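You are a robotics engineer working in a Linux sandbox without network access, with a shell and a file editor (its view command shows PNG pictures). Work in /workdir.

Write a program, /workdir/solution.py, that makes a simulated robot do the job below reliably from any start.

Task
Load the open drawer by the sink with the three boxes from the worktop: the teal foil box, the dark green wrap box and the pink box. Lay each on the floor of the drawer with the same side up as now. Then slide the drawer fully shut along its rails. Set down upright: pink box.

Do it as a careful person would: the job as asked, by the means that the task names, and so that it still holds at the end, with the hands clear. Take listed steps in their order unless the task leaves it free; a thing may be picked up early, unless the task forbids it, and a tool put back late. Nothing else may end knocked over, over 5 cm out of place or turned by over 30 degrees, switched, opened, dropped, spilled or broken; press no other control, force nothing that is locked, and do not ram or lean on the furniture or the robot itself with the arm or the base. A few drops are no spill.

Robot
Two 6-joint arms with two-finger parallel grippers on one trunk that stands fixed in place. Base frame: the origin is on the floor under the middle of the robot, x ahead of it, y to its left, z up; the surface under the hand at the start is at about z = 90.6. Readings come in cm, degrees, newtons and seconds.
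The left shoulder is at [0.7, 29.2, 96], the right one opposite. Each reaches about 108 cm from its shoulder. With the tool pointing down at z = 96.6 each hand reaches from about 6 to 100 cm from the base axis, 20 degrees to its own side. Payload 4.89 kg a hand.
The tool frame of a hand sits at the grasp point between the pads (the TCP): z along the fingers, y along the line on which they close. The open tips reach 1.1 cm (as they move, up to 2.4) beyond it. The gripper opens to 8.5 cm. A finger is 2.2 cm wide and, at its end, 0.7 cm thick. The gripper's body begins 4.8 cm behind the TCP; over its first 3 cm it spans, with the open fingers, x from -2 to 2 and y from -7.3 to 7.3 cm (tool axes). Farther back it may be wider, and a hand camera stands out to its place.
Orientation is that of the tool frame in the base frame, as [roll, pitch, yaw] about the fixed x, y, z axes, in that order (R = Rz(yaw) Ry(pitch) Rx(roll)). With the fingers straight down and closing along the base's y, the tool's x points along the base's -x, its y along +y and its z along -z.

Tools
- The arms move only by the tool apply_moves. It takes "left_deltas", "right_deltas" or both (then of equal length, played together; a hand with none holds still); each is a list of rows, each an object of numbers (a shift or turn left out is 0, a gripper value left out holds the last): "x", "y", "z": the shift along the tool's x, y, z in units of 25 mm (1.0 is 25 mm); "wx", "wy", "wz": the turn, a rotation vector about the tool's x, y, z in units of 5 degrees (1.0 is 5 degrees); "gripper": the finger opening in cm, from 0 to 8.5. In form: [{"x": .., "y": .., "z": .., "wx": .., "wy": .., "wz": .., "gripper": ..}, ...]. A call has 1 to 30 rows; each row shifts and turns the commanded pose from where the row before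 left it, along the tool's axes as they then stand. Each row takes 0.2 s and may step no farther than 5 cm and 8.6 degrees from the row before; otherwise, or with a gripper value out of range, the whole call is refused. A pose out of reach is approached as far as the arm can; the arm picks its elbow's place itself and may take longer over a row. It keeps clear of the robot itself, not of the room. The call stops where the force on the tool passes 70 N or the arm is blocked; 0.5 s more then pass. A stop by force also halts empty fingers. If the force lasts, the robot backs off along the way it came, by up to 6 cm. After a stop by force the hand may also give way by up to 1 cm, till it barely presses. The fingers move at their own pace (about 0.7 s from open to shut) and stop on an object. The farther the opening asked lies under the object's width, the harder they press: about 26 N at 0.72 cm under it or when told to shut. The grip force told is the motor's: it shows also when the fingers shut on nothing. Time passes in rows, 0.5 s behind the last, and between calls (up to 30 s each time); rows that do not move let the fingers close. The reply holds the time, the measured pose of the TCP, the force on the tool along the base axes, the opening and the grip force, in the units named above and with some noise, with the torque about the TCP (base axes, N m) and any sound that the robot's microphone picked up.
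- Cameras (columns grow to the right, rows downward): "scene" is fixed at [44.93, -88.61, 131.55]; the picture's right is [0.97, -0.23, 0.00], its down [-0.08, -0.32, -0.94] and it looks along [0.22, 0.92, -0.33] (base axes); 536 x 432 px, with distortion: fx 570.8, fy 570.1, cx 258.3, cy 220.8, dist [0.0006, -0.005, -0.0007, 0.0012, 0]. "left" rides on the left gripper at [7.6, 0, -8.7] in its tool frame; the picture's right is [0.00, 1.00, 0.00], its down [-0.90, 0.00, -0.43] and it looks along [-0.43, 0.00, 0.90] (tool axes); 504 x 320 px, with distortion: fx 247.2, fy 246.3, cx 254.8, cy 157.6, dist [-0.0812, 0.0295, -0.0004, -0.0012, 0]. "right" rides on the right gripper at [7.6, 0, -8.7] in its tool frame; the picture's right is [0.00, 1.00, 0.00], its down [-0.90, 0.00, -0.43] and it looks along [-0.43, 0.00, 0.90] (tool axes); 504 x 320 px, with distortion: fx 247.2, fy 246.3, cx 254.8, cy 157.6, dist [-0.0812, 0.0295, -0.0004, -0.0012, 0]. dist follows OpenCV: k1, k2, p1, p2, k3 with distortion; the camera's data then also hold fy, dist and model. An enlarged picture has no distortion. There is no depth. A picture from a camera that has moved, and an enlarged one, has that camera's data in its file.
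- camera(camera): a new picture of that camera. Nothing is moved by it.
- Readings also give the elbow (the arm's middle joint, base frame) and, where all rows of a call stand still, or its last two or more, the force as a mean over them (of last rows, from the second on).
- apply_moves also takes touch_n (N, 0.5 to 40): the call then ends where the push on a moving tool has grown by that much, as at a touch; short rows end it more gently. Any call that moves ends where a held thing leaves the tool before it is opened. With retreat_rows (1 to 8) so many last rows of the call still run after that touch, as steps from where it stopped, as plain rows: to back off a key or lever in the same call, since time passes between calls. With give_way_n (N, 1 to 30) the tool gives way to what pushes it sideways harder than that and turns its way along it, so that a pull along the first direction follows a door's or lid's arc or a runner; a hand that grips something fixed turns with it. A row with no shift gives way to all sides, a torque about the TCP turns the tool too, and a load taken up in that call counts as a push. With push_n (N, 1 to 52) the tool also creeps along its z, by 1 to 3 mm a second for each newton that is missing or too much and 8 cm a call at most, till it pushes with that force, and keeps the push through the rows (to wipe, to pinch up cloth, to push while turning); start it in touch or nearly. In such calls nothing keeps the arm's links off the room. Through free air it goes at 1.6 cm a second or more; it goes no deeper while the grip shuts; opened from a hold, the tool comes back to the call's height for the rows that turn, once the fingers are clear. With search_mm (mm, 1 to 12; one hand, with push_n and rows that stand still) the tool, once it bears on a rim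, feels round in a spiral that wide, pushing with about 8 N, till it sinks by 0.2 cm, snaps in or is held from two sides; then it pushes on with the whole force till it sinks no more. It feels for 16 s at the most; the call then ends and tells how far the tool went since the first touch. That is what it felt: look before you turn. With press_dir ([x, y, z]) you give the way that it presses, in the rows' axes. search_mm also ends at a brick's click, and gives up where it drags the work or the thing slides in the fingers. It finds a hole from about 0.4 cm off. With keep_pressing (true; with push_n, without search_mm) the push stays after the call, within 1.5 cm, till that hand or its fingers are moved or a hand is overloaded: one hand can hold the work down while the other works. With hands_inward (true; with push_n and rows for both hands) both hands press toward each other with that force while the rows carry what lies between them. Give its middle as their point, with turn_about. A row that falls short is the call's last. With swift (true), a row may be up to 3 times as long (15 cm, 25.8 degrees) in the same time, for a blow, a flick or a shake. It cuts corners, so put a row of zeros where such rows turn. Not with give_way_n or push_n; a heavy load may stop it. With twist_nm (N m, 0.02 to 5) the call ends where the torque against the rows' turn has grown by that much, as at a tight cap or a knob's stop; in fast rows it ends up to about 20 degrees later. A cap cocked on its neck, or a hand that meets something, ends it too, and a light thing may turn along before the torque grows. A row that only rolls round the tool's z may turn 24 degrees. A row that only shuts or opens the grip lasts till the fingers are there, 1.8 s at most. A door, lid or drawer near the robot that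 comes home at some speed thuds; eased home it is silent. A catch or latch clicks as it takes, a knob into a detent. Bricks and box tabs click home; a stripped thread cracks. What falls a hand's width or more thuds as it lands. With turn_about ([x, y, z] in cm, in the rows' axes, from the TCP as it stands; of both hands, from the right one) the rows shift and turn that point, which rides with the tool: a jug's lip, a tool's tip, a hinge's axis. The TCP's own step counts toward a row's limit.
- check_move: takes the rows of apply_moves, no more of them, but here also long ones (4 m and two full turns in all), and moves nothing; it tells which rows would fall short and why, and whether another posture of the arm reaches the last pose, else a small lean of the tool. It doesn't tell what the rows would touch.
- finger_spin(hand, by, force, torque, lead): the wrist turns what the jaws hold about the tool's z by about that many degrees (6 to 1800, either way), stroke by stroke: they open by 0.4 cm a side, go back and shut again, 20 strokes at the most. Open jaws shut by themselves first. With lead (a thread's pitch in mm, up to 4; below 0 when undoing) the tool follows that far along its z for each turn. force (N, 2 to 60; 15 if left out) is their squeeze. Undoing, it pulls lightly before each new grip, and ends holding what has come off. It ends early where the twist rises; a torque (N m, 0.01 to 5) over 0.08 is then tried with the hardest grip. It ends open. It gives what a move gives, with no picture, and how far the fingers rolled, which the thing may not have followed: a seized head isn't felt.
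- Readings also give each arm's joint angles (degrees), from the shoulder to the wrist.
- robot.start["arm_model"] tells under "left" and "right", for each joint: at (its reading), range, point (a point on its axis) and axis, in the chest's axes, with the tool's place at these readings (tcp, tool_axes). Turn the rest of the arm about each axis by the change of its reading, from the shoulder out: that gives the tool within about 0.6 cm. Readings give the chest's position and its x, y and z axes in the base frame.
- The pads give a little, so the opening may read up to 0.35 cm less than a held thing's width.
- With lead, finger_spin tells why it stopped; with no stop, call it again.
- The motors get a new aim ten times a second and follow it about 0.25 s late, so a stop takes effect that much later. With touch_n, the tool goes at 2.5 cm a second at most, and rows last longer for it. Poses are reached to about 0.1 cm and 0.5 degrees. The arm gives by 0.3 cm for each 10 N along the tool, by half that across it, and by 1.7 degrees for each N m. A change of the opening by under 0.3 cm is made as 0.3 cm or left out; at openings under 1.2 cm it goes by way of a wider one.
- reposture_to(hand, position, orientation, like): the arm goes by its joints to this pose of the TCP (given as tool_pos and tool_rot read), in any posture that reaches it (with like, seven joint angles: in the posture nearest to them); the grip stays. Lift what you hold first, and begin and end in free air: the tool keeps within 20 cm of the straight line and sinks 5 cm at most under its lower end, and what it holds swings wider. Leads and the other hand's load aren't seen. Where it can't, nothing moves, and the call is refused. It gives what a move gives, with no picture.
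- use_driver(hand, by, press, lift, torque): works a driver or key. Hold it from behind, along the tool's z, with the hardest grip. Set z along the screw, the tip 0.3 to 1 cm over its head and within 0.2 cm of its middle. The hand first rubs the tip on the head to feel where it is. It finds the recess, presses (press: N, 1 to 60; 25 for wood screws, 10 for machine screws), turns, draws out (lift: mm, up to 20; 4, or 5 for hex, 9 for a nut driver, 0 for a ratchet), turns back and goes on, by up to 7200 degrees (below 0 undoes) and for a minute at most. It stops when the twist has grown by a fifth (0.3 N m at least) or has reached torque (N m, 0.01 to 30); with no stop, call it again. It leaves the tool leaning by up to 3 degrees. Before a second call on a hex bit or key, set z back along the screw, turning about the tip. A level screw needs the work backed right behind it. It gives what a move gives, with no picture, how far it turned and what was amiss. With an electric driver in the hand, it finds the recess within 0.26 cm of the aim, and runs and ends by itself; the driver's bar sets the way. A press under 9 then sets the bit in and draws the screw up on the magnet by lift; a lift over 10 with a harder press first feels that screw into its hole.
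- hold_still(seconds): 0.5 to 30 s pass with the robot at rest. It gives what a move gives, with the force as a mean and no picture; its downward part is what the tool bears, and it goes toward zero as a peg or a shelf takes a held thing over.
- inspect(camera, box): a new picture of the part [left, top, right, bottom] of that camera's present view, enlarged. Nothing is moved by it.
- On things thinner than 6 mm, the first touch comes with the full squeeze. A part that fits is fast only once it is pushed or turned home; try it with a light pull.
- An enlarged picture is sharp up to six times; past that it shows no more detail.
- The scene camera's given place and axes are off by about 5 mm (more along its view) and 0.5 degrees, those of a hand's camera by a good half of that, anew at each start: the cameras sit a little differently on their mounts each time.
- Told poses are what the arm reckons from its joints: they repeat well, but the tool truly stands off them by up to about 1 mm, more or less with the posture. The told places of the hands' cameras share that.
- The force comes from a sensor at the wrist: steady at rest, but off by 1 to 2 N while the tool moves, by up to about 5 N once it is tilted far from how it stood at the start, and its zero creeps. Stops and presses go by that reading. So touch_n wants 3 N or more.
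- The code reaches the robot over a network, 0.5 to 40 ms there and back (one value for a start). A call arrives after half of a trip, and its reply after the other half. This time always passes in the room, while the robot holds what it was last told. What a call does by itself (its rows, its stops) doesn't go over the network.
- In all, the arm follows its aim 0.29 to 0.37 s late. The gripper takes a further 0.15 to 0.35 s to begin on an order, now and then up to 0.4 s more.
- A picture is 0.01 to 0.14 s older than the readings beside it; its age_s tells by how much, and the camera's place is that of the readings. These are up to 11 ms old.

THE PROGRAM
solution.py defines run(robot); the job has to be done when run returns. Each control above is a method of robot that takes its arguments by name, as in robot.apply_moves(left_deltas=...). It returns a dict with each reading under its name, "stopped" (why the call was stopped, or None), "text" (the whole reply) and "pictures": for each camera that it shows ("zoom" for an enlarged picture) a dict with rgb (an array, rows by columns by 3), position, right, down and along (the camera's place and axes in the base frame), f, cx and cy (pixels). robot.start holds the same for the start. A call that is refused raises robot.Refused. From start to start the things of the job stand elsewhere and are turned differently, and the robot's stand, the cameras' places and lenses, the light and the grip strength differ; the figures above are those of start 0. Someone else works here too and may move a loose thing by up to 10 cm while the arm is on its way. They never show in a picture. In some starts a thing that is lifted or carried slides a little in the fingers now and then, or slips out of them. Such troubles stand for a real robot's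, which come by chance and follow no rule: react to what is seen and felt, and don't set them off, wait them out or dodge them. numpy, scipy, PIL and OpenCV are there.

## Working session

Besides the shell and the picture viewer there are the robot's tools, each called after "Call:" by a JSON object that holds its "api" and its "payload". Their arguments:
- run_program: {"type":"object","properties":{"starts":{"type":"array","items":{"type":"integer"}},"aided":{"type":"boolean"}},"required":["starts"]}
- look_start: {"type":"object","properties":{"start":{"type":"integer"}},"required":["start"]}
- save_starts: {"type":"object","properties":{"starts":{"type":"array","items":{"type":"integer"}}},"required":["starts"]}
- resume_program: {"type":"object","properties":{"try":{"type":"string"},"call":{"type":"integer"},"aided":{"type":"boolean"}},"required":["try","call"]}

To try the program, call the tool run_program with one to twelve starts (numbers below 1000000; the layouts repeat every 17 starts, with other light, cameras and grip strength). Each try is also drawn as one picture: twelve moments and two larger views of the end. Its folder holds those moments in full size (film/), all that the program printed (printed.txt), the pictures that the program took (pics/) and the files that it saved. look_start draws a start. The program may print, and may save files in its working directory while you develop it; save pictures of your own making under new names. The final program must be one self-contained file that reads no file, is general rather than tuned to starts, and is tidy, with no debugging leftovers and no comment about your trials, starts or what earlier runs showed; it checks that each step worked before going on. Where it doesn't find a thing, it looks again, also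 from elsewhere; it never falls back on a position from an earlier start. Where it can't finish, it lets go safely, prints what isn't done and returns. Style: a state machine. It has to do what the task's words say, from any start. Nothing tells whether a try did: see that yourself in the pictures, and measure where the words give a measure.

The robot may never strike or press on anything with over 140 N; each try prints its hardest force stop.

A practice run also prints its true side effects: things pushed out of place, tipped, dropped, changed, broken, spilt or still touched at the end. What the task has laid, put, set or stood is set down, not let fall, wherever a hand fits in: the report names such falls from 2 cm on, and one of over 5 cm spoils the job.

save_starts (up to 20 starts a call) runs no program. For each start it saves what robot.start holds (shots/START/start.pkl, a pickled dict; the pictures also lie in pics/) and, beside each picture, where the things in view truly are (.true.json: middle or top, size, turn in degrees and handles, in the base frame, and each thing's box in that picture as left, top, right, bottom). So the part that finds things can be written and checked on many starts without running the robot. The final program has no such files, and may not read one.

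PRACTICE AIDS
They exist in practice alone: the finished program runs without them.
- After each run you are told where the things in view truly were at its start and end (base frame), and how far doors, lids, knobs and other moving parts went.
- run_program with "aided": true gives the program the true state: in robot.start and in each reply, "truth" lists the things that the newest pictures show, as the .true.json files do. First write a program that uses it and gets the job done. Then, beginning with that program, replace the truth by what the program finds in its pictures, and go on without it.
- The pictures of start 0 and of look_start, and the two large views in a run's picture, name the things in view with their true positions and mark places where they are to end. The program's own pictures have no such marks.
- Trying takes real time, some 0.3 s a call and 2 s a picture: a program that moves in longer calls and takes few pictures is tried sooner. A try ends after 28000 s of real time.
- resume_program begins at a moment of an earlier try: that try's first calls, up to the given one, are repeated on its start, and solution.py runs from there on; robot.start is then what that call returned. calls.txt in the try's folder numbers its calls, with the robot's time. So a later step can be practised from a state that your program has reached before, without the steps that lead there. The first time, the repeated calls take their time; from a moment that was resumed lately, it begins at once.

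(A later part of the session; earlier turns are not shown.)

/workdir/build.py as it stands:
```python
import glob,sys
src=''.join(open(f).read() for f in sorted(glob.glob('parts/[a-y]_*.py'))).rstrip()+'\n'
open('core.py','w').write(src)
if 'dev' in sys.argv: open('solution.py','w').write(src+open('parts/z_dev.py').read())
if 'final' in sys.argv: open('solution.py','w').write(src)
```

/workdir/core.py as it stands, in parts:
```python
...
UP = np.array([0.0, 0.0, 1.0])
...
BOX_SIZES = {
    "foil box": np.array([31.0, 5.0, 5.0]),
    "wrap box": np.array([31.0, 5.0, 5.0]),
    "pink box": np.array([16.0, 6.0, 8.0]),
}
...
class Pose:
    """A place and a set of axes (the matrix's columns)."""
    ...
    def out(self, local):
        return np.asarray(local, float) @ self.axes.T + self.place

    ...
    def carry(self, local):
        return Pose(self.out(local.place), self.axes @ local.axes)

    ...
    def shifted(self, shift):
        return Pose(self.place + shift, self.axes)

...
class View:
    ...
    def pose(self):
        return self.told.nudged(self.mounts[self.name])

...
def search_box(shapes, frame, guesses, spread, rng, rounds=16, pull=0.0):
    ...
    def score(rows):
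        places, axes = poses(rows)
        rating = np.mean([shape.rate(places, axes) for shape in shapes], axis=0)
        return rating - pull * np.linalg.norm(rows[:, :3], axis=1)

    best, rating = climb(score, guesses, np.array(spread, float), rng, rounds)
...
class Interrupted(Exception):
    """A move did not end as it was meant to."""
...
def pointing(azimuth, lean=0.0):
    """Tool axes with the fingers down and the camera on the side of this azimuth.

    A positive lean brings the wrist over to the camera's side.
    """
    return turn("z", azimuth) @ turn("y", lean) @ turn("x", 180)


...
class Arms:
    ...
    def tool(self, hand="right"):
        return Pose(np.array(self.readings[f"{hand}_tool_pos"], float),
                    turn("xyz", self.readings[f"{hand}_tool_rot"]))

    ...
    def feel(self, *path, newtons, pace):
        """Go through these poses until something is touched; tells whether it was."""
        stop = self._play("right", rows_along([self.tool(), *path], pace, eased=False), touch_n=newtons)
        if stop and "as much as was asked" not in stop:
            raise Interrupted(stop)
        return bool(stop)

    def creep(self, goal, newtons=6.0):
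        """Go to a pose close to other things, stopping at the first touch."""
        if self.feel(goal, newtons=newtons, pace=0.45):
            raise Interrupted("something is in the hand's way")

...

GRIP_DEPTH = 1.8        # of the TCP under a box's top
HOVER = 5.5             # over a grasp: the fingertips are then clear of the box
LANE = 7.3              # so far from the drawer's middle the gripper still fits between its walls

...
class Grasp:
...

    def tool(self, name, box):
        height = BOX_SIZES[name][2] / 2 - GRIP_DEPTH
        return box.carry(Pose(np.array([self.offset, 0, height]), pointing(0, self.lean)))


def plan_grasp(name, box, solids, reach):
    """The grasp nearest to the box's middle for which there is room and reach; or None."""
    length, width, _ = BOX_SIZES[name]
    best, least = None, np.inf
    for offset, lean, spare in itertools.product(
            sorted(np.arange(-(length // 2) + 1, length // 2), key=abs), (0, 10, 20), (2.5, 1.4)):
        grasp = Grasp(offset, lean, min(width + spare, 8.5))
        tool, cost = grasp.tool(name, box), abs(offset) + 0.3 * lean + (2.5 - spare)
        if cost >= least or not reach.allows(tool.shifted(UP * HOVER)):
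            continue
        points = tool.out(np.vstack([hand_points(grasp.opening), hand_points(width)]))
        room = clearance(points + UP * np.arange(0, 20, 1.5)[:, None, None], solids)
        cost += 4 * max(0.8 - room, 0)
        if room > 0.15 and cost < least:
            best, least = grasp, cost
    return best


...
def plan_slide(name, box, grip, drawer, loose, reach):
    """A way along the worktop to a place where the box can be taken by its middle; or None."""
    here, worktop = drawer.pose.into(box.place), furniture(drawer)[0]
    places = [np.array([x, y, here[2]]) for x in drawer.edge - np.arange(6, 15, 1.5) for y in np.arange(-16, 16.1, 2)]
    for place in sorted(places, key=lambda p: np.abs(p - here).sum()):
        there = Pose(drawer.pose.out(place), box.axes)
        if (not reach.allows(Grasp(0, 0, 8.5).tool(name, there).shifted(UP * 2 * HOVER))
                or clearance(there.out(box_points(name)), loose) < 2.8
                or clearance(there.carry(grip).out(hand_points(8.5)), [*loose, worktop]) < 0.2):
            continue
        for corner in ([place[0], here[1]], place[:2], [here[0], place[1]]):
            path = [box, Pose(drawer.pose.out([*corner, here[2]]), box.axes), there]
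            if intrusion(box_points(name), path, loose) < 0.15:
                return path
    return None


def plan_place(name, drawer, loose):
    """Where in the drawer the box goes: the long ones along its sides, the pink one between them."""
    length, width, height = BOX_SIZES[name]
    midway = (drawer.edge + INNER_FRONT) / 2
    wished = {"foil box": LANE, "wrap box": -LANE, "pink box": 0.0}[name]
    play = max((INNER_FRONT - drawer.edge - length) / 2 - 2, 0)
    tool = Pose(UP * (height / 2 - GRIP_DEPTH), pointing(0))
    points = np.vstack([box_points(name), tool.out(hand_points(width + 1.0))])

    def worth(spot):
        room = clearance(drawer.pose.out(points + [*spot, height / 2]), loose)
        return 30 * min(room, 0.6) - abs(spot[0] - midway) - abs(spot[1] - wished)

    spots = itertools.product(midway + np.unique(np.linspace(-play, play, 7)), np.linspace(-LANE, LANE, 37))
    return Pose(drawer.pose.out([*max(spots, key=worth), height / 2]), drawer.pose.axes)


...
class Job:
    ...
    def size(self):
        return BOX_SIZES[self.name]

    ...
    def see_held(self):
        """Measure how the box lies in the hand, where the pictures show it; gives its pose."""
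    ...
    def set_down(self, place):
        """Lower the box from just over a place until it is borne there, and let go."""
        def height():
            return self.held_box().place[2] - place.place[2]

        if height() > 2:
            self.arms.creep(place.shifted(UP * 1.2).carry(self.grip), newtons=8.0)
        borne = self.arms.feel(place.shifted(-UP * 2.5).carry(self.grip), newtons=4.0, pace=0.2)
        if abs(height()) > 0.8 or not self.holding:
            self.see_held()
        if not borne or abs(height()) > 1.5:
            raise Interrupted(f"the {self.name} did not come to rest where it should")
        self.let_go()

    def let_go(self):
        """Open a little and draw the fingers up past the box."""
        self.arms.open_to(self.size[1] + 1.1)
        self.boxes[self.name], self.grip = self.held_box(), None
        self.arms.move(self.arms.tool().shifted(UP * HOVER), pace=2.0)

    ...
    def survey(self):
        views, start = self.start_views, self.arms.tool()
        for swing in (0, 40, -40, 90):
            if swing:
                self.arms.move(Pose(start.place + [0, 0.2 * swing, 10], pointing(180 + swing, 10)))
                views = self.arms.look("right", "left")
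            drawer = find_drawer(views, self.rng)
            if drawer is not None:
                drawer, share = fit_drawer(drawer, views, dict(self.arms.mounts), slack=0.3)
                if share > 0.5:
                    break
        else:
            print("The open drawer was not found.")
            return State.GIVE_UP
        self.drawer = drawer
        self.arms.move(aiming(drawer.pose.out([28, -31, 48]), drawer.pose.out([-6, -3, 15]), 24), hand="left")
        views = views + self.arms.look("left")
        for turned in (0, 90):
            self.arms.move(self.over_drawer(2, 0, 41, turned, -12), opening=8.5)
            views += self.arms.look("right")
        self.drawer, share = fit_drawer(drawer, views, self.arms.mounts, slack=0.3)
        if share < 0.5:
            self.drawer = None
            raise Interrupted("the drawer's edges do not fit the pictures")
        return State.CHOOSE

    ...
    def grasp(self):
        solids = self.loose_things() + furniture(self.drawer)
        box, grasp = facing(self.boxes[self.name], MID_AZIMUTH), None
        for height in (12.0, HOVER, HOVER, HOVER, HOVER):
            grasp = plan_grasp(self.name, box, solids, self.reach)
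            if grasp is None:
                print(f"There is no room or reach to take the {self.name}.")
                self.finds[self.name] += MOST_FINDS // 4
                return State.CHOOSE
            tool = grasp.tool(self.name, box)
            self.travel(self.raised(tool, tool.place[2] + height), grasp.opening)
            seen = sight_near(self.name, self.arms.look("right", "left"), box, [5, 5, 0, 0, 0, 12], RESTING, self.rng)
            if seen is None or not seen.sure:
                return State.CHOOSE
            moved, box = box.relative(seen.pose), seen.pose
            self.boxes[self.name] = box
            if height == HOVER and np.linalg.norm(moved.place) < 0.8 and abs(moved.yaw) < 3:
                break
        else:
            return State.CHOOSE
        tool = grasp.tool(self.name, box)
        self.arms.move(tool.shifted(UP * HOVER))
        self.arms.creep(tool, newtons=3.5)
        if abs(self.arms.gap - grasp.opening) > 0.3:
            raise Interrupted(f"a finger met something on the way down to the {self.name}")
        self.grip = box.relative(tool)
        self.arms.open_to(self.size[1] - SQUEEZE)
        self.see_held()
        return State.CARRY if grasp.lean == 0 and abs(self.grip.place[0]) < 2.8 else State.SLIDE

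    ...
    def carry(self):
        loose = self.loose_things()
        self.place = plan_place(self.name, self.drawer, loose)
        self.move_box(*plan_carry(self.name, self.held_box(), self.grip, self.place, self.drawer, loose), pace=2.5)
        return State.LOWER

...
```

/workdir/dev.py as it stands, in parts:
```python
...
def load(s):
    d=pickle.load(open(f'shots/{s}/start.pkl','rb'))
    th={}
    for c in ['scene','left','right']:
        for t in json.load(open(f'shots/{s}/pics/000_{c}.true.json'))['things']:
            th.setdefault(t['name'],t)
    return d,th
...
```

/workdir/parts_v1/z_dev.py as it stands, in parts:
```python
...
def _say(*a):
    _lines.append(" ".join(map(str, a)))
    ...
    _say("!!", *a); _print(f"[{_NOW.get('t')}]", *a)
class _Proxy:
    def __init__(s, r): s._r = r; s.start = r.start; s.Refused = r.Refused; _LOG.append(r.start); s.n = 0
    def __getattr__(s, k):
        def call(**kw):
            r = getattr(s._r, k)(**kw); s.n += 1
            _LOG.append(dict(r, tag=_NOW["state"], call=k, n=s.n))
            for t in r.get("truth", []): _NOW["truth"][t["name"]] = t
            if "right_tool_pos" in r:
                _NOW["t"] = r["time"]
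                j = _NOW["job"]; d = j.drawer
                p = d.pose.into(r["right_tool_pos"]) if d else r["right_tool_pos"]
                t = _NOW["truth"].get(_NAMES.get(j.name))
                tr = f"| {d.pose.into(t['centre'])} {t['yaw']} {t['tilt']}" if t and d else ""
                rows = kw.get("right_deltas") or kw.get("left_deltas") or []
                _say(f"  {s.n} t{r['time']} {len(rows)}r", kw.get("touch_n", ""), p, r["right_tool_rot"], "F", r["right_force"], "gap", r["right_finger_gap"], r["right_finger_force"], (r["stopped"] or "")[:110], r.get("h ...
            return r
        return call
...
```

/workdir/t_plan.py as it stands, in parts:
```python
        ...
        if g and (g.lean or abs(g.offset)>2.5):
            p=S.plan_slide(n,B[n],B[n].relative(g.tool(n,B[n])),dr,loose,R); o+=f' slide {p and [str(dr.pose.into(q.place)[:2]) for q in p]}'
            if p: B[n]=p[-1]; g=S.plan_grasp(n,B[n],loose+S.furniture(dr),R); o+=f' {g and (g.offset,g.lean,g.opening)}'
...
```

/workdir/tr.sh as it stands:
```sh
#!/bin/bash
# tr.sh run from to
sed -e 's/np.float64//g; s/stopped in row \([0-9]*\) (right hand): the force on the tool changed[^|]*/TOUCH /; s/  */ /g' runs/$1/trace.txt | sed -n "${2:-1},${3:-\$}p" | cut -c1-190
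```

View /workdir/v/a.png

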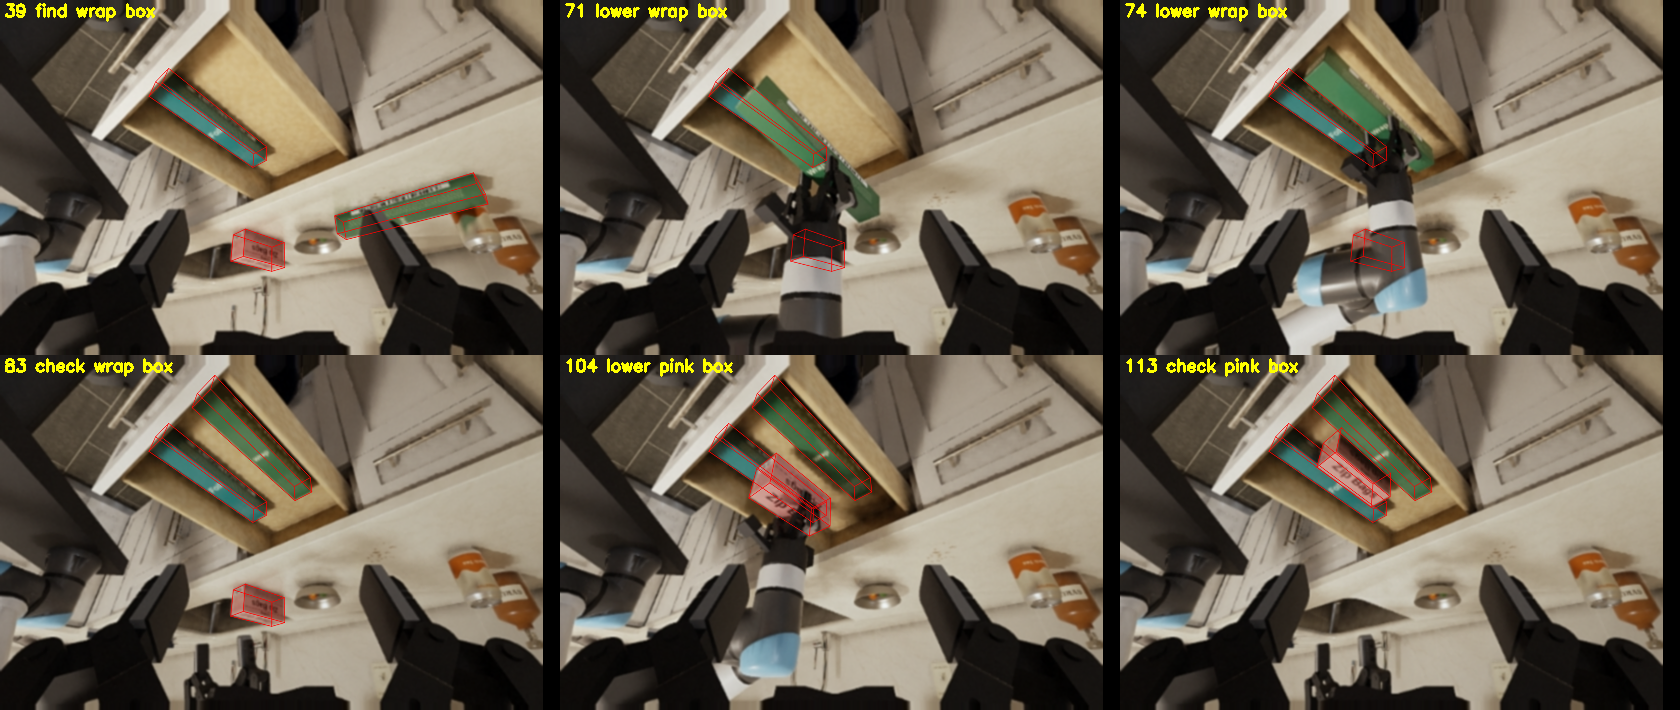

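```bash
cd /workdir && python3 - <<'E'
def sub(f,a,b,n=1):
    s=open(f).read(); assert s.count(a)>=1,(f,a); open(f,'w').write(s.replace(a,b) if n==0 else s.replace(a,b,n))
g='parts/g_plan.py'; h='parts/h_job.py'
sub(g,'''GRIP_DEPTH = 1.8        # of the TCP under a box's top
HOVER = 5.5             # over a grasp: the fingertips are then clear of the box
LANE = 7.3 ''','''GRIP_HEIGHT = 0.6       # of the TCP over a box's middle
HOVER = 6.5             # over a grasp: the fingertips are then clear of the box
LANE = 7.5 ''')
sub(g,'''    def tool(self, name, box):
        height = BOX_SIZES[name][2] / 2 - GRIP_DEPTH
        return box.carry(Pose(np.array([self.offset, 0, height]), pointing(0, self.lean)))''',
'''    def tool(self, box):
        return box.carry(Pose(np.array([self.offset, 0, GRIP_HEIGHT]), pointing(0, self.lean)))''')
sub(g,'.tool(name, box)','.tool(box)',0); sub(g,'.tool(name, there).shifted(UP * 2 * HOVER)','.tool(there).shifted(UP * 11)')
sub(g,"tool = Pose(UP * (height / 2 - GRIP_DEPTH), pointing(0))","tool = Pose(UP * GRIP_HEIGHT, pointing(0))")
sub(h,'.tool(self.name, box)','.tool(box)',0)
sub(h,"drawer.pose.out([-6, -3, 15]), 24)","drawer.pose.out([-6, -3, 15]), 22)")
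sub(h,"self.arms.creep(tool, newtons=3.5)","self.arms.creep(tool, newtons=5.0, pace=0.3)")
sub('parts/f_arms.py',"def creep(self, goal, newtons=6.0):","def creep(self, goal, newtons=7.0, pace=0.45):")
sub('parts/f_arms.py',"if self.feel(goal, newtons=newtons, pace=0.45):","if self.feel(goal, newtons=newtons, pace=pace):")
sub(h,'''            self.arms.creep(place.shifted(UP * 1.2).carry(self.grip), newtons=8.0)
        borne = self.arms.feel(place.shifted(-UP * 2.5).carry(self.grip), newtons=4.0, pace=0.2)
        if abs(height()) > 0.8 or not self.holding:
            self.see_held()
        if not borne or abs(height()) > 1.5:
            raise Interrupted(f"the {self.name} did not come to rest where it should")
        self.let_go()
''','''            self.arms.feel(place.shifted(UP * 1.2).carry(self.grip), newtons=7.0, pace=0.45)
        for allowed in (0.6, 0.9, 1.4):
            borne = self.arms.feel(place.shifted(-UP * 2.5).carry(self.grip), newtons=4.0, pace=0.2)
            if abs(height()) > allowed or not self.holding:
                self.see_held()
            if borne and abs(height()) < allowed:
                return self.let_go()
        raise Interrupted(f"the {self.name} did not come to rest where it should")
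''')
sub('t_plan.py','g.tool(n,B[n])','g.tool(B[n])',0)
z='parts/z_dev.py'
sub(z,'''            r = getattr(s._r, k)(**kw); s.n += 1
''','''            if k == "apply_moves": kw = _inject(kw)
            r = getattr(s._r, k)(**kw); s.n += 1
''')
sub(z,'class _Proxy:','''import os as _os
_RNG = np.random.default_rng(int.from_bytes(_os.urandom(4), "little")); _DROPPED = set()
def _inject(kw):
    j = _NOW["job"]; st = _NOW["state"].split(" ")[0]; rows = kw.get("right_deltas")
    if not rows or j.name not in _INJECT or j.name in _DROPPED or j.grip is None or len(rows) < 8 or "touch_n" in kw: return kw
    if (st == "carry" and _RNG.random() < 0.65) or st == "lower":
        k = int(len(rows) * (_RNG.uniform(0.45, 1.0) if st == "carry" else _RNG.uniform(0, 0.7)))
        rows = [dict(r) for r in rows[:k + 3]] + [{"x": 0.0}] * 3
        rows[max(k - 2, 0)]["gripper"] = float(j.size[1] + 0.5); _DROPPED.add(j.name); _say("   INJECT", st, k)
        kw = dict(kw, right_deltas=rows[:30]); _NOW["cut"] = True
    return kw
class _Proxy:''')
sub(z,'''            return r
        return call''','''            if _NOW.pop("cut", False): r = dict(r, stopped="the held thing left the tool (made on purpose)")
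            return r
        return call''')
open('build.py','w').write('''import glob,sys
src=''.join(open(f).read() for f in sorted(glob.glob('parts/[a-y]_*.py'))).rstrip()+'\\n'
open('core.py','w').write(src)
inject=[a+' box' for a in sys.argv if a in ('foil','wrap','pink')]
if 'dev' in sys.argv: open('solution.py','w').write(src+f'_INJECT = {inject}\\n'+open('parts/z_dev.py').read())
if 'final' in sys.argv: open('solution.py','w').write(src)
''')
E
python3 build.py dev foil wrap pink && python3 t_plan.py | cut -c1-60 | awk '{print $1,$2,$4,$5,$6}' | tr '\n' ';'
```

```text
{'base': array([ -42. , 96.02]),;0 foil ((5.0), 0, (7.5));0 wrap ((3.0), 20, (7.5));0 pink ((0.0), 0, (8.5));1 foil ((5.0), 0, (7.5));1 wrap ((2.0), 20, (7.5));1 pink ((0.0), 0, (8.5));2 foil ((0.0), 0, (7.5));2 wrap ((1.0), 10, (7.5));2 pink ((0.0), 0, (8.5));3 foil ((5.0), 0, (7.5));3 wrap ((2.0), 10, (7.5));3 pink ((0.0), 0, (8.5));4 foil ((0.0), 0, (7.5));4 wrap ((1.0), 20, (7.5));4 pink ((0.0), 0, (8.5));5 foil ((0.0), 0, (7.5));5 wrap ((5.0), 20, (7.5));5 pink ((0.0), 0, (8.5));6 foil ((0.0), 0, (7.5));6 wrap ((3.0), 10, (7.5));6 pink ((0.0), 0, (8.5));7 foil ((0.0), 0, (7.5));7 wrap ((6.0), 20, (7.5));7 pink ((0.0), 0, (8.5));8 foil ((5.0), 0, (7.5));8 wrap ((3.0), 10, (7.5));8 pink ((0.0), 0, (8.5));9 foil ((0.0), 0, (7.5));9 wrap ((3.0), 20, (7.5));9 pink ((0.0), 0, (8.5));10 foil ((5.0), 0, (7.5));10 wrap ((0.0), 10, (7.5));10 pink ((0.0), 0, (8.5));11 foil ((5.0), 0, (7.5));11 wrap ((0.0), 10, (7.5));11 pink ((0.0), 0, (8.5));12 foil ((5.0), 0, (7.5));12 wrap ((5.0), 20, (7.5));12 pink ((0.0), 0, (8.5));13 foil ((5.0), 0, (7.5));13 wrap ((0.0), 20, (7.5));13 pink ((0.0), 0, (8.5));14 foil ((0.0), 0, (7.5));14 wrap ((0.0), 20, (7.5));14 pink ((0.0), 0, (8.5));15 foil ((5.0), 0, (7.5));15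 wrap ((2.0), 10, (7.5));15 pink ((0.0), 0, (8.5));16 foil ((5.0), 0, (7.5));16 wrap ((4.0), 20, (7.5));16 pink ((0.0), 0, (8.5));
```

Call:
{"api": "run_program", "payload": {"starts": [29,30,31,32,33,34], "aided": true}}

```text
start 29: the program ran to its end; ended at 298 s after 207 calls; force stops 0; side effects: bowl scraps tipped; scrap tipped; scrap tipped; scrap tipped; bowl scraps was pushed out of place; scrap was pushed out of place; picture: runs/013_start29/film.png
truly, at the start (base frame, cm): foil box middle [86.1, -15.8, 93.9], turned 135.0 degrees; wrap cabinet drawer inside top [62.8, -2.2, 73.2], turned -135.0 degrees; wrap box middle [99.1, -10.5, 93.9], turned 135.0 degrees; zip bags box middle [66.8, -41.1, 95.4], turned 132.0 degrees; wrap cabinet drawer middle [60.0, 0.6, 77.0], slid to 39.0 (shut 0.0, open 40.0)
truly, at the end (base frame, cm): foil box middle [55.2, -5.4, 75.7], turned 45.0 degrees; wrap cabinet drawer inside top [62.1, -1.5, 73.2], turned -135.0 degrees; wrap box middle [74.5, -3.9, 88.5], turned 47.0 degrees; zip bags box middle [73.5, -26.7, 96.8], turned 120.0 degrees; wrap cabinet drawer middle [59.4, 1.2, 77.0], slid to 39.89 (shut 0.0, open 40.0)
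truly, parts that move: wrap cabinet drawer slides from 0 (shut) to 400 (open) mm: 390 at the start, 390 to 398.9 on the way, 398.9 at the end; tray cabinet drawer slides from 0 (shut) to 400 (open) mm: 0 at the start, 0 to 0 on the way, 0 at the end; wrap cabinet door turns from 0 (shut) to 100 (open) degrees: 0 at the start, 0 to 0 on the way, 0 at the end; syrup pump slides from 0 (shut) to 13 (open) mm: -0 at the start, -0 to -0 on the way, -0 at the end; kitchen tap spout turns from 0 (shut) to 60 (open) degrees: 0 at the start, 0 to 0 on the way, 0 at the end
[62.1] CARRY: the held thing left the tool (made on purpose)
[184.8] CARRY: the held thing left the tool (made on purpose)
[206.5] The wrap box is not seen.
[219.7] The wrap box is not seen.
[243.1] CARRY: the held thing left the tool (made on purpose)
[278.6] GRASP: something is in the hand's way
[280.3] CHECK: 8.51 is not a number from 0 to 8.5
[282.0] CHECK: 8.51 is not a number from 0 to 8.5
[283.7] CHECK: 8.51 is not a number from 0 to 8.5
[285.4] CHECK: 8.51 is not a number from 0 to 8.5
[287.1] CHECK: 8.51 is not a number from 0 to 8.5
[289.0] CHECK: 8.51 is not a number from 0 to 8.5
[290.9] CHECK: 8.51 is not a number from 0 to 8.5
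[293.1] CHECK: 8.51 is not a number from 0 to 8.5
[296.1] RECOVER: the right hand fell short of its goal
[298.2] GIVE_UP: the right hand fell short of its goal
[298.2] Not done: the wrap box is not laid in the drawer; the pink box is not laid in the drawer; the drawer is not shut.

start 30: the program ran to its end; ended at 311 s after 220 calls; force stops 0; side effects: foil box was dropped, not set down; wrap box was dropped, not set down; bags box was dropped, not set down; foil box was let fall 20 cm into its place; wrap box was let fall 9 cm into its place; zip bags box was let fall 18 cm into its place; picture: runs/013_start30/film.png
truly, at the start (base frame, cm): foil box middle [80.4, -14.4, 93.9], turned 135.0 degrees; wrap cabinet drawer inside top [55.7, -2.2, 73.2], turned -135.0 degrees; wrap box middle [93.5, -9.1, 93.9], turned 135.0 degrees; zip bags box middle [61.6, -40.4, 95.4], turned 28.0 degrees; wrap cabinet drawer middle [52.9, 0.6, 77.0], slid to 39.0 (shut 0.0, open 40.0); lemon end middle [77.5, -29.8, 93.0], turned 135.0 degrees; scrap bowl middle [79.0, -31.3, 93.5], turned 135.0 degrees; carrot top middle [78.4, -33.4, 93.0], turned 135.0 degrees; cucumber end middle [81.0, -30.8, 93.0], turned 135.0 degrees
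truly, at the end (base frame, cm): foil box middle [44.9, -8.5, 75.7], turned -25.0 degrees; wrap box middle [63.5, 3.6, 85.0], turned 39.0 degrees; zip bags box middle [53.4, 0.0, 77.2], turned -45.0 degrees; wrap cabinet drawer middle [52.9, 0.6, 77.0], slid to 39.04 (shut 0.0, open 40.0); lemon end middle [77.5, -29.8, 93.0], turned 135.0 degrees; scrap bowl middle [79.0, -31.3, 93.5], turned 135.0 degrees
truly, parts that move: wrap cabinet drawer slides from 0 (shut) to 400 (open) mm: 390 at the start, 390 to 390.5 on the way, 390.4 at the end; tray cabinet drawer slides from 0 (shut) to 400 (open) mm: 0 at the start, 0 to 0 on the way, 0 at the end; syrup pump slides from 0 (shut) to 13 (open) mm: -0 at the start, -0 to -0 on the way, -0 at the end; kitchen tap spout turns from 0 (shut) to 60 (open) degrees: 0 at the start, 0 to 0 on the way, 0 at the end; wrap cabinet door turns from 0 (shut) to 100 (open) degrees: 0 at the start, 0 to 0 on the way, 0 at the end
[63.0] CARRY: the held thing left the tool (made on purpose)
[73.2] There is no room or reach to take the foil box.
[75.7] There is no room or reach to take the foil box.
[78.4] There is no room or reach to take the foil box.
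[134.0] CARRY: the held thing left the tool (made on purpose)
[174.8] The wrap box is not seen.
[258.8] CARRY: the held thing left the tool (made on purpose)
[310.9] Not done: the foil box is not laid in the drawer; the wrap box is not laid in the drawer; the drawer is not shut.

start 31: the program ran to its end; ended at 426 s after 258 calls; force stops 0; side effects: bags box tipped; bags box was dropped, not set down; foil box was dropped, not set down; wrap box was dropped, not set down; foil box was let fall 18 cm into its place; wrap box was let fall 17 cm into its place; picture: runs/013_start31/film.png
truly, at the start (base frame, cm): foil box middle [83.4, -14.9, 93.9], turned 141.0 degrees; wrap cabinet drawer inside top [59.2, -5.7, 73.2], turned -135.0 degrees; wrap box middle [95.0, -14.6, 93.9], turned 135.0 degrees; zip bags box middle [62.1, -43.6, 95.4], turned -76.0 degrees; wrap cabinet drawer middle [56.5, -3.0, 77.0], slid to 39.0 (shut 0.0, open 40.0)
truly, at the end (base frame, cm): foil box middle [50.5, -9.8, 75.7], turned 40.0 degrees; wrap cabinet drawer inside top [59.2, -5.7, 73.2], turned -135.0 degrees; wrap box middle [62.0, 2.6, 75.7], turned 46.0 degrees; zip bags box middle [63.0, -7.8, 79.5], turned -138.0 degrees; wrap cabinet drawer middle [56.5, -3.0, 77.0], slid to 38.99 (shut 0.0, open 40.0); lemon end middle [79.1, -35.4, 93.0], turned 135.0 degrees; scrap bowl middle [80.5, -36.8, 93.5], turned 135.0 degrees; cucumber end middle [82.6, -36.3, 93.0], turned 135.0 degrees; carrot top middle [80.0, -38.9, 93.0], turned 135.0 degrees
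truly, parts that move: wrap cabinet drawer slides from 0 (shut) to 400 (open) mm: 390 at the start, 389.9 to 390 on the way, 389.9 at the end; tray cabinet drawer slides from 0 (shut) to 400 (open) mm: 0 at the start, 0 to 0 on the way, 0 at the end; wrap cabinet door turns from 0 (shut) to 100 (open) degrees: 0 at the start, 0 to 0 on the way, 0 at the end; syrup pump slides from 0 (shut) to 13 (open) mm: -0 at the start, -0 to -0 on the way, -0 at the end; kitchen tap spout turns from 0 (shut) to 60 (open) degrees: 0 at the start, 0 to 0 on the way, 0 at the end
[40.6] LOWER: the held thing left the tool (made on purpose)
[146.8] LOWER: the held thing left the tool (made on purpose)
[227.4] CARRY: the held thing left the tool (made on purpose)
[425.6] Not done: the pink box is not laid in the drawer; the drawer is not shut.

start 32: the program ran to its end; ended at 337 s after 222 calls; force stops 0; side effects: bags box tipped; bags box was dropped, not set down; wrap box was dropped, not set down; wrap box was let fall 17 cm into its place; zip bags box was let fall 17 cm into its place; picture: runs/013_start32/film.png
truly, at the start (base frame, cm): foil box middle [79.1, -15.7, 93.9], turned 135.0 degrees; wrap cabinet drawer inside top [55.7, -2.2, 73.2], turned -135.0 degrees; wrap box middle [92.1, -10.4, 93.9], turned 135.0 degrees; zip bags box middle [60.0, -38.5, 95.4], turned -33.0 degrees; wrap cabinet drawer middle [52.9, 0.6, 77.0], slid to 39.0 (shut 0.0, open 40.0); lemon end middle [76.2, -31.2, 93.0], turned 135.0 degrees; carrot top middle [77.1, -34.7, 93.0], turned 135.0 degrees; scrap bowl middle [77.6, -32.7, 93.5], turned 135.0 degrees; cucumber end middle [79.7, -32.1, 93.0], turned 135.0 degrees
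truly, at the end (base frame, cm): foil box middle [58.4, 6.9, 80.9], turned 32.0 degrees; wrap box middle [61.8, -5.5, 81.7], turned 69.0 degrees; zip bags box middle [45.5, -1.8, 81.1], turned -97.0 degrees; wrap cabinet drawer middle [52.8, 0.7, 77.0], slid to 39.18 (shut 0.0, open 40.0); lemon end middle [76.2, -31.2, 93.0], turned 135.0 degrees; cucumber end middle [79.7, -32.1, 93.0], turned 135.0 degrees; scrap bowl middle [77.6, -32.7, 93.5], turned 135.0 degrees; empty peach tea can middle [105.9, -7.2, 97.5], turned -170.0 degrees; carrot top middle [77.1, -34.7, 93.0], turned 135.0 degrees
truly, parts that move: wrap cabinet drawer slides from 0 (shut) to 400 (open) mm: 390 at the start, 390 to 391.9 on the way, 391.8 at the end; tray cabinet drawer slides from 0 (shut) to 400 (open) mm: 0 at the start, 0 to 0 on the way, 0 at the end; syrup pump slides from 0 (shut) to 13 (open) mm: -0 at the start, -0 to -0 on the way, -0 at the end; kitchen tap spout turns from 0 (shut) to 60 (open) degrees: 0 at the start, 0 to 0 on the way, 0 at the end
[61.1] CARRY: the held thing left the tool (made on purpose)
[246.3] CARRY: the held thing left the tool (made on purpose)
[259.0] There is no room or reach to take the wrap box.
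[265.7] There is no room or reach to take the wrap box.
[272.5] There is no room or reach to take the wrap box.
[300.7] CARRY: the held thing left the tool (made on purpose)
[321.3] The pink box is not seen.
[334.8] The pink box is not seen.
[336.6] Not done: the foil box is not laid in the drawer; the wrap box is not laid in the drawer; the pink box is not laid in the drawer; the drawer is not shut.

start 33: the program ran to its end; ended at 485 s after 337 calls; force stops 0; side effects: bags box tipped; wrap box was dropped, not set down; wrap box was let fall 12 cm into its place; picture: runs/013_start33/film.png
truly, at the start (base frame, cm): foil box middle [84.9, -16.9, 93.9], turned 135.0 degrees; wrap cabinet drawer inside top [62.8, -2.2, 73.2], turned -135.0 degrees; wrap box middle [98.0, -11.6, 93.9], turned 135.0 degrees; zip bags box middle [68.3, -42.1, 95.4], turned 96.0 degrees; wrap cabinet drawer middle [60.0, 0.6, 77.0], slid to 39.0 (shut 0.0, open 40.0)
truly, at the end (base frame, cm): foil box middle [54.2, 1.9, 83.0], turned 45.0 degrees; wrap cabinet drawer inside top [62.6, -2.0, 73.2], turned -135.0 degrees; wrap box middle [68.4, -10.9, 80.9], turned 45.0 degrees; zip bags box middle [64.3, -13.2, 86.3], turned 45.0 degrees; wrap cabinet drawer middle [59.9, 0.7, 77.0], slid to 39.23 (shut 0.0, open 40.0); lemon end middle [82.0, -32.4, 93.0], turned 135.0 degrees; scrap bowl middle [83.5, -33.9, 93.5], turned 135.0 degrees; cucumber end middle [85.5, -33.3, 93.0], turned 135.0 degrees; carrot top middle [83.0, -35.9, 93.0], turned 135.0 degrees; empty peach tea can middle [111.8, -8.4, 97.5], turned -170.0 degrees
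truly, parts that move: wrap cabinet drawer slides from 0 (shut) to 400 (open) mm: 390 at the start, 390 to 392.3 on the way, 392.3 at the end; tray cabinet drawer slides from 0 (shut) to 400 (open) mm: 0 at the start, 0 to 0 on the way, 0 at the end; syrup pump slides from 0 (shut) to 13 (open) mm: -0 at the start, -0 to -0 on the way, -0 at the end; kitchen tap spout turns from 0 (shut) to 60 (open) degrees: 0 at the start, 0 to 0 on the way, 0 at the end
[62.8] CARRY: the held thing left the tool (made on purpose)
[377.8] LOWER: the held thing left the tool (made on purpose)
[403.3] The wrap box is not seen.
[417.2] The wrap box is not seen.
[446.0] CARRY: the held thing left the tool (made on purpose)
[468.6] The pink box is not seen.
[482.7] The pink box is not seen.
[484.8] Not done: the foil box is not laid in the drawer; the wrap box is not laid in the drawer; the pink box is not laid in the drawer; the drawer is not shut.

start 34: the program ran to its end; ended at 768 s after 476 calls; force stops 0; side effects: wrap box was let fall 3 cm into its place; picture: runs/013_start34/film.png
truly, at the start (base frame, cm): foil box middle [82.8, -12.0, 93.9], turned 135.0 degrees; wrap cabinet drawer inside top [55.7, -2.2, 73.2], turned -135.0 degrees; wrap box middle [95.9, -6.6, 93.9], turned 135.0 degrees; zip bags box middle [62.9, -37.1, 95.4], turned -28.0 degrees; wrap cabinet drawer middle [52.9, 0.6, 77.0], slid to 39.0 (shut 0.0, open 40.0); lemon end middle [79.9, -27.4, 93.0], turned 135.0 degrees; scrap bowl middle [81.4, -28.9, 93.5], turned 135.0 degrees; carrot top middle [80.8, -30.9, 93.0], turned 135.0 degrees; cucumber end middle [83.4, -28.4, 93.0], turned 135.0 degrees
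truly, at the end (base frame, cm): foil box middle [59.7, 7.2, 75.7], turned 36.0 degrees; wrap box middle [55.0, 1.2, 75.7], turned 42.0 degrees; zip bags box middle [62.9, -37.1, 95.4], turned -28.0 degrees; wrap cabinet drawer middle [52.8, 0.7, 77.0], slid to 39.16 (shut 0.0, open 40.0); scrap bowl middle [81.4, -28.9, 93.5], turned 135.0 degrees; carrot top middle [80.8, -30.9, 93.0], turned 135.0 degrees
truly, parts that move: wrap cabinet drawer slides from 0 (shut) to 400 (open) mm: 390 at the start, 390 to 391.6 on the way, 391.6 at the end; tray cabinet drawer slides from 0 (shut) to 400 (open) mm: 0 at the start, 0 to 0 on the way, 0 at the end; syrup pump slides from 0 (shut) to 13 (open) mm: -0 at the start, -0 to -0 on the way, -0 at the end; wrap cabinet door turns from 0 (shut) to 100 (open) degrees: 0 at the start, 0 to 0 on the way, 0 at the end
[60.5] CARRY: the held thing left the tool (made on purpose)
[243.3] CARRY: the held thing left the tool (made on purpose)
[307.8] LOWER: the wrap box sits so askew that the hand would not fit in the drawer
[350.6] CARRY: stopped in row 7 (right hand): the held thing left the tool; the commanded pose is now the measured one
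[386.1] LOWER: the wrap box sits so askew that the hand would not fit in the drawer
[433.2] LOWER: the wrap box sits so askew that the hand would not fit in the drawer
[480.3] LOWER: the wrap box sits so askew that the hand would not fit in the drawer
[527.2] LOWER: the wrap box sits so askew that the hand would not fit in the drawer
[574.3] LOWER: the wrap box sits so askew that the hand would not fit in the drawer
[617.2] CARRY: stopped in row 5 (right hand): the held thing left the tool; the commanded pose is now the measured one
[652.5] LOWER: the wrap box sits so askew that the hand would not fit in the drawer
[697.9] LOWER: the wrap box sits so askew that the hand would not fit in the drawer
[744.0] LOWER: the wrap box sits so askew that the hand would not fit in the drawer
[768.4] Not done: the foil box is not laid in the drawer; the wrap box is not laid in the drawer; the pink box is not laid in the drawer; the drawer is not shut.
```

```bash
cd /workdir && cat > afterdrop.py <<'E'
import sys,glob,pickle,logm
ims=[]
for run in sorted(glob.glob(f'runs/{sys.argv[1]}*')):
    L=pickle.load(open(run+'/log.pkl','rb')); want=False; k=0
    for r in L[1:]:
        if r.get('state')=='recover': want=True
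        if want and 'right' in r.get('pictures',{}) and r['call']=='camera' and r['tag'].startswith('check'):
            im=r['pictures']['right']['rgb'][:260,110:400,::-1].copy(); want=False; k+=1
            if k<=3: ims.append((f"{run[14:]} {r['n']} {r['tag'][6:10]}",im))
import cv2,numpy as np
T=[]
for t,im in ims: cv2.putText(im,t,(3,250),0,.5,(0,0,255),2); T.append(im)
while len(T)%6: T.append(np.zeros_like(T[0]))
cv2.imwrite('v/a.png',np.vstack([np.hstack(T[i:i+6]) for i in range(0,len(T),6)]))
E
python3 afterdrop.py 013; grep -n "left the tool" runs/013_start34/trace.txt | cut -c1-20
```

```text
48:!! CARRY: the hel
238:  152 t243.3 19r
239:!! CARRY: the he
325:  220 t350.6 25r
326:!! CARRY: stoppe
545:  387 t617.2 25r
546:!! CARRY: stoppe
```

View /workdir/v/a.png

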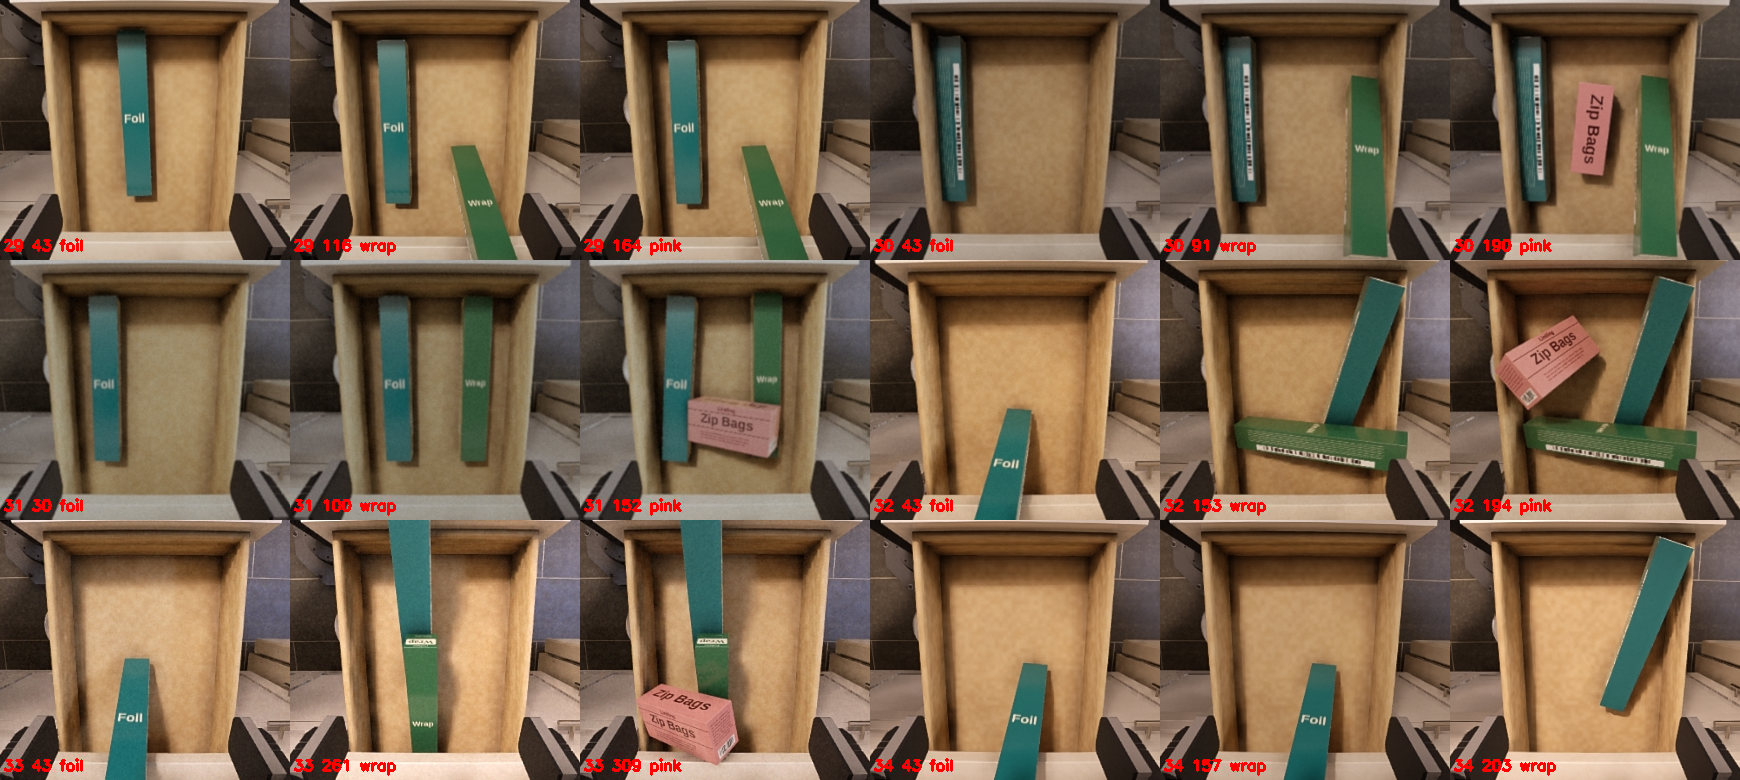

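```bash
cd /workdir && ./tr.sh 013_start34 44 75 | cut -c1-160; echo ...; ./tr.sh 013_start34 318 330 | cut -c1-170
```

```text
CARRY foil box
 plan_carry ['[-22.44 -11.99 22.76]', '[-22.44 -9. 22.76]', '[-21.16 -8.18 22.75]', '[-8.31 0.08 22.73]', '[ 3.26 7.5 22.7 ]']
 INJECT carry 14
 38 t60.5 20r [-4.54 2.34 23.42] [179.5, -0.5, 135.4] F [-0.5, -0.1, 0.2] gap 5.51 0.0 | [-9.56 -1.75 15.08] 41.0 66
!! CARRY: the held thing left the tool (made on purpose)
RECOVER foil box
 39 t62.2 3r [-4.54 2.34 23.42] [179.5, -0.5, 135.4] F [-0.6, -0.1, 0.3] gap 6.6 0.0 | [-9.56 -1.75 15.08] 41.0 66
 40 t63.9 5r [-4.55 2.34 29.95] [179.5, -0.5, 135.4] F [-0.5, -0.3, -0.3] gap 6.63 0.1 | [-9.56 -1.75 15.08] 41.0 66
CHECK foil box
 41 t65.9 7r [ 1.94 -0.02 41. ] [-179.9, -12.1, 135.0] F [-0.4, -0.7, -0.1] gap 6.63 0.1 | [-9.56 -1.75 15.08] 41.0 66
 42 t68.0 3r [ 1.94 -0.02 41.01] [-179.9, -12.1, 135.0] F [-0.7, -1.1, 0.3] gap 8.53 0.0 | [-9.56 -1.75 15.08] 41.0 66
 fit_drawer (array([55.81, -2.16, 73.51]), 134.94, (-13.48), (0.83))
CHOOSE foil box
FIND foil box
 45 t70.7 9r [-17.47 -1.99 46.66] [-179.9, 9.8, 135.0] F [-0.2, 0.0, 0.3] gap 8.53 0.0 | [-9.56 -1.75 15.08] 41.0 66
 find_bowl (array([-36.73, 0.75, 20.3 ]), 0.67, array([-0.18, 0.2 , 0.32]))
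 sight_anywhere foil box [-4.45 -5.55 20.7 ] [ 0. 0. -36.71] r0.62 s0.43 err [ 5.36 -3.44 5.62 -32.79] ttilt 66
 sight_anywhere wrap box [-31.4 -25.39 20.73] [ -0.01 0.01 -90.2 ] r0.84 s0.84 err [-0.13 -0.05 0.35 -0.28] ttilt 0
 sight_anywhere pink box [-29.48 19.52 22.23] [ 0.01 -0.01 -162.37] r0.91 s0.89 err [-0.21 0.2 0.35 0.55] ttilt 0
GRASP foil box
 plan_grasp ((0.0), 0, (7.5))
 48 t76.4 21r [-4.48 -5.62 33.29] [-179.7, -0.2, -81.9] F [0.1, -0.9, 0.4] gap 7.51 0.0 | [-9.56 -1.75 15.08] 41.0 66
 sight_near foil box [-2.5 -6.94 20.7 ] [ -0. -0. 143.02] r0.50 s0.32 err [ 7.4 -4.7 5.62 -33.06] ttilt 66
CHOOSE foil box
FIND foil box
 51 t81.5 21r [-17.5 -2.05 46.78] [179.9, 9.7, 134.7] F [-0.7, -0.3, -0.7] gap 8.53 0.2 | [-9.56 -1.75 15.08] 41.0 66
 find_bowl (array([-36.98, 0.75, 20.3 ]), 0.67, array([-0.01, 0.02, 0.32]))
 sight_anywhere foil box [-4.46 -5.53 20.7 ] [ -0. -0. 143.26] r0.63 s0.43 err [ 5.35 -3.43 5.62 -32.81] ttilt 66
 sight_anywhere wrap box [-31.42 -25.37 20.73] [ 0.01 -0.01 89.84] r0.85 s0.85 err [-0.12 -0.03 0.35 -0.23] ttilt 0
 sight_anywhere pink box [-29.5 19.53 22.23] [-0.01 0.01 17.66] r0.90 s0.88 err [-0.19 0.19 0.35 0.59] ttilt 0
GRASP foil box
 plan_grasp ((0.0), 0, (7.5))
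...
 sight_near wrap box [-24.07 -14.17 20.76] [ 0. -0.02 90.14] r0.89 s0.98 err [-0.1 -0.04 0.38 0.06] ttilt 0
 215 t341.6 4r [-24.13 -14.14 27.92] [-179.9, 0.1, -135.1] F [-0.3, -0.3, 0.4] gap 7.51 0.1 | [-24.11 -14.07 20.38] 135.0 0
 216 t346.7 22r 5.0 [-24.17 -14.17 21.26] [-179.9, 0.1, -134.6] F [-0.3, -0.6, 0.4] gap 7.51 0.0 | [-24.11 -14.07 20.38] 135.0 0
 217 t348.5 3r [-24.15 -14.17 21.28] [-180.0, 0.1, -134.6] F [-0.4, -0.5, 0.7] gap 4.96 9.9 | [-24.11 -14.07 20.38] 135.0 0
 sight_near wrap box [-24.05 -14.18 20.72] [ 0.13 -0.04 90.08] r0.75 s0.85 err [-0.11 -0.06 0.34 0. ] ttilt 0
CARRY wrap box
 plan_carry ['[-24.05 -14.18 26.42]', '[-24.05 -9. 26.42]', '[-22.68 -8.68 26.42]', '[-9.03 -5.43 26.41]', '[ 3.26 -2.5 26.4 ]']
 220 t350.6 25r [-22.83 -8.75 27.05] [179.9, 0.0, -135.5] F [0.4, -0.2, 0.1] gap 4.56 0.0 stopped in row 7 (right hand): the held thing left the tool; the commanded pose 
!! CARRY: stopped in row 7 (right hand): the held thing left the tool; the commanded pose is now the measured one
RECOVER wrap box
 221 t352.3 3r [-22.84 -8.73 27.05] [179.9, 0.0, -135.6] F [0.1, -0.3, -0.2] gap 6.09 0.1 | [-24.18 -13.72 20.38] 136.0 0
 222 t353.9 5r [-22.83 -8.71 33.52] [179.9, 0.0, -135.6] F [-0.1, -0.1, -0.4] gap 6.09 0.1 | [-24.18 -13.72 20.38] 136.0 0
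CHECK wrap box
```

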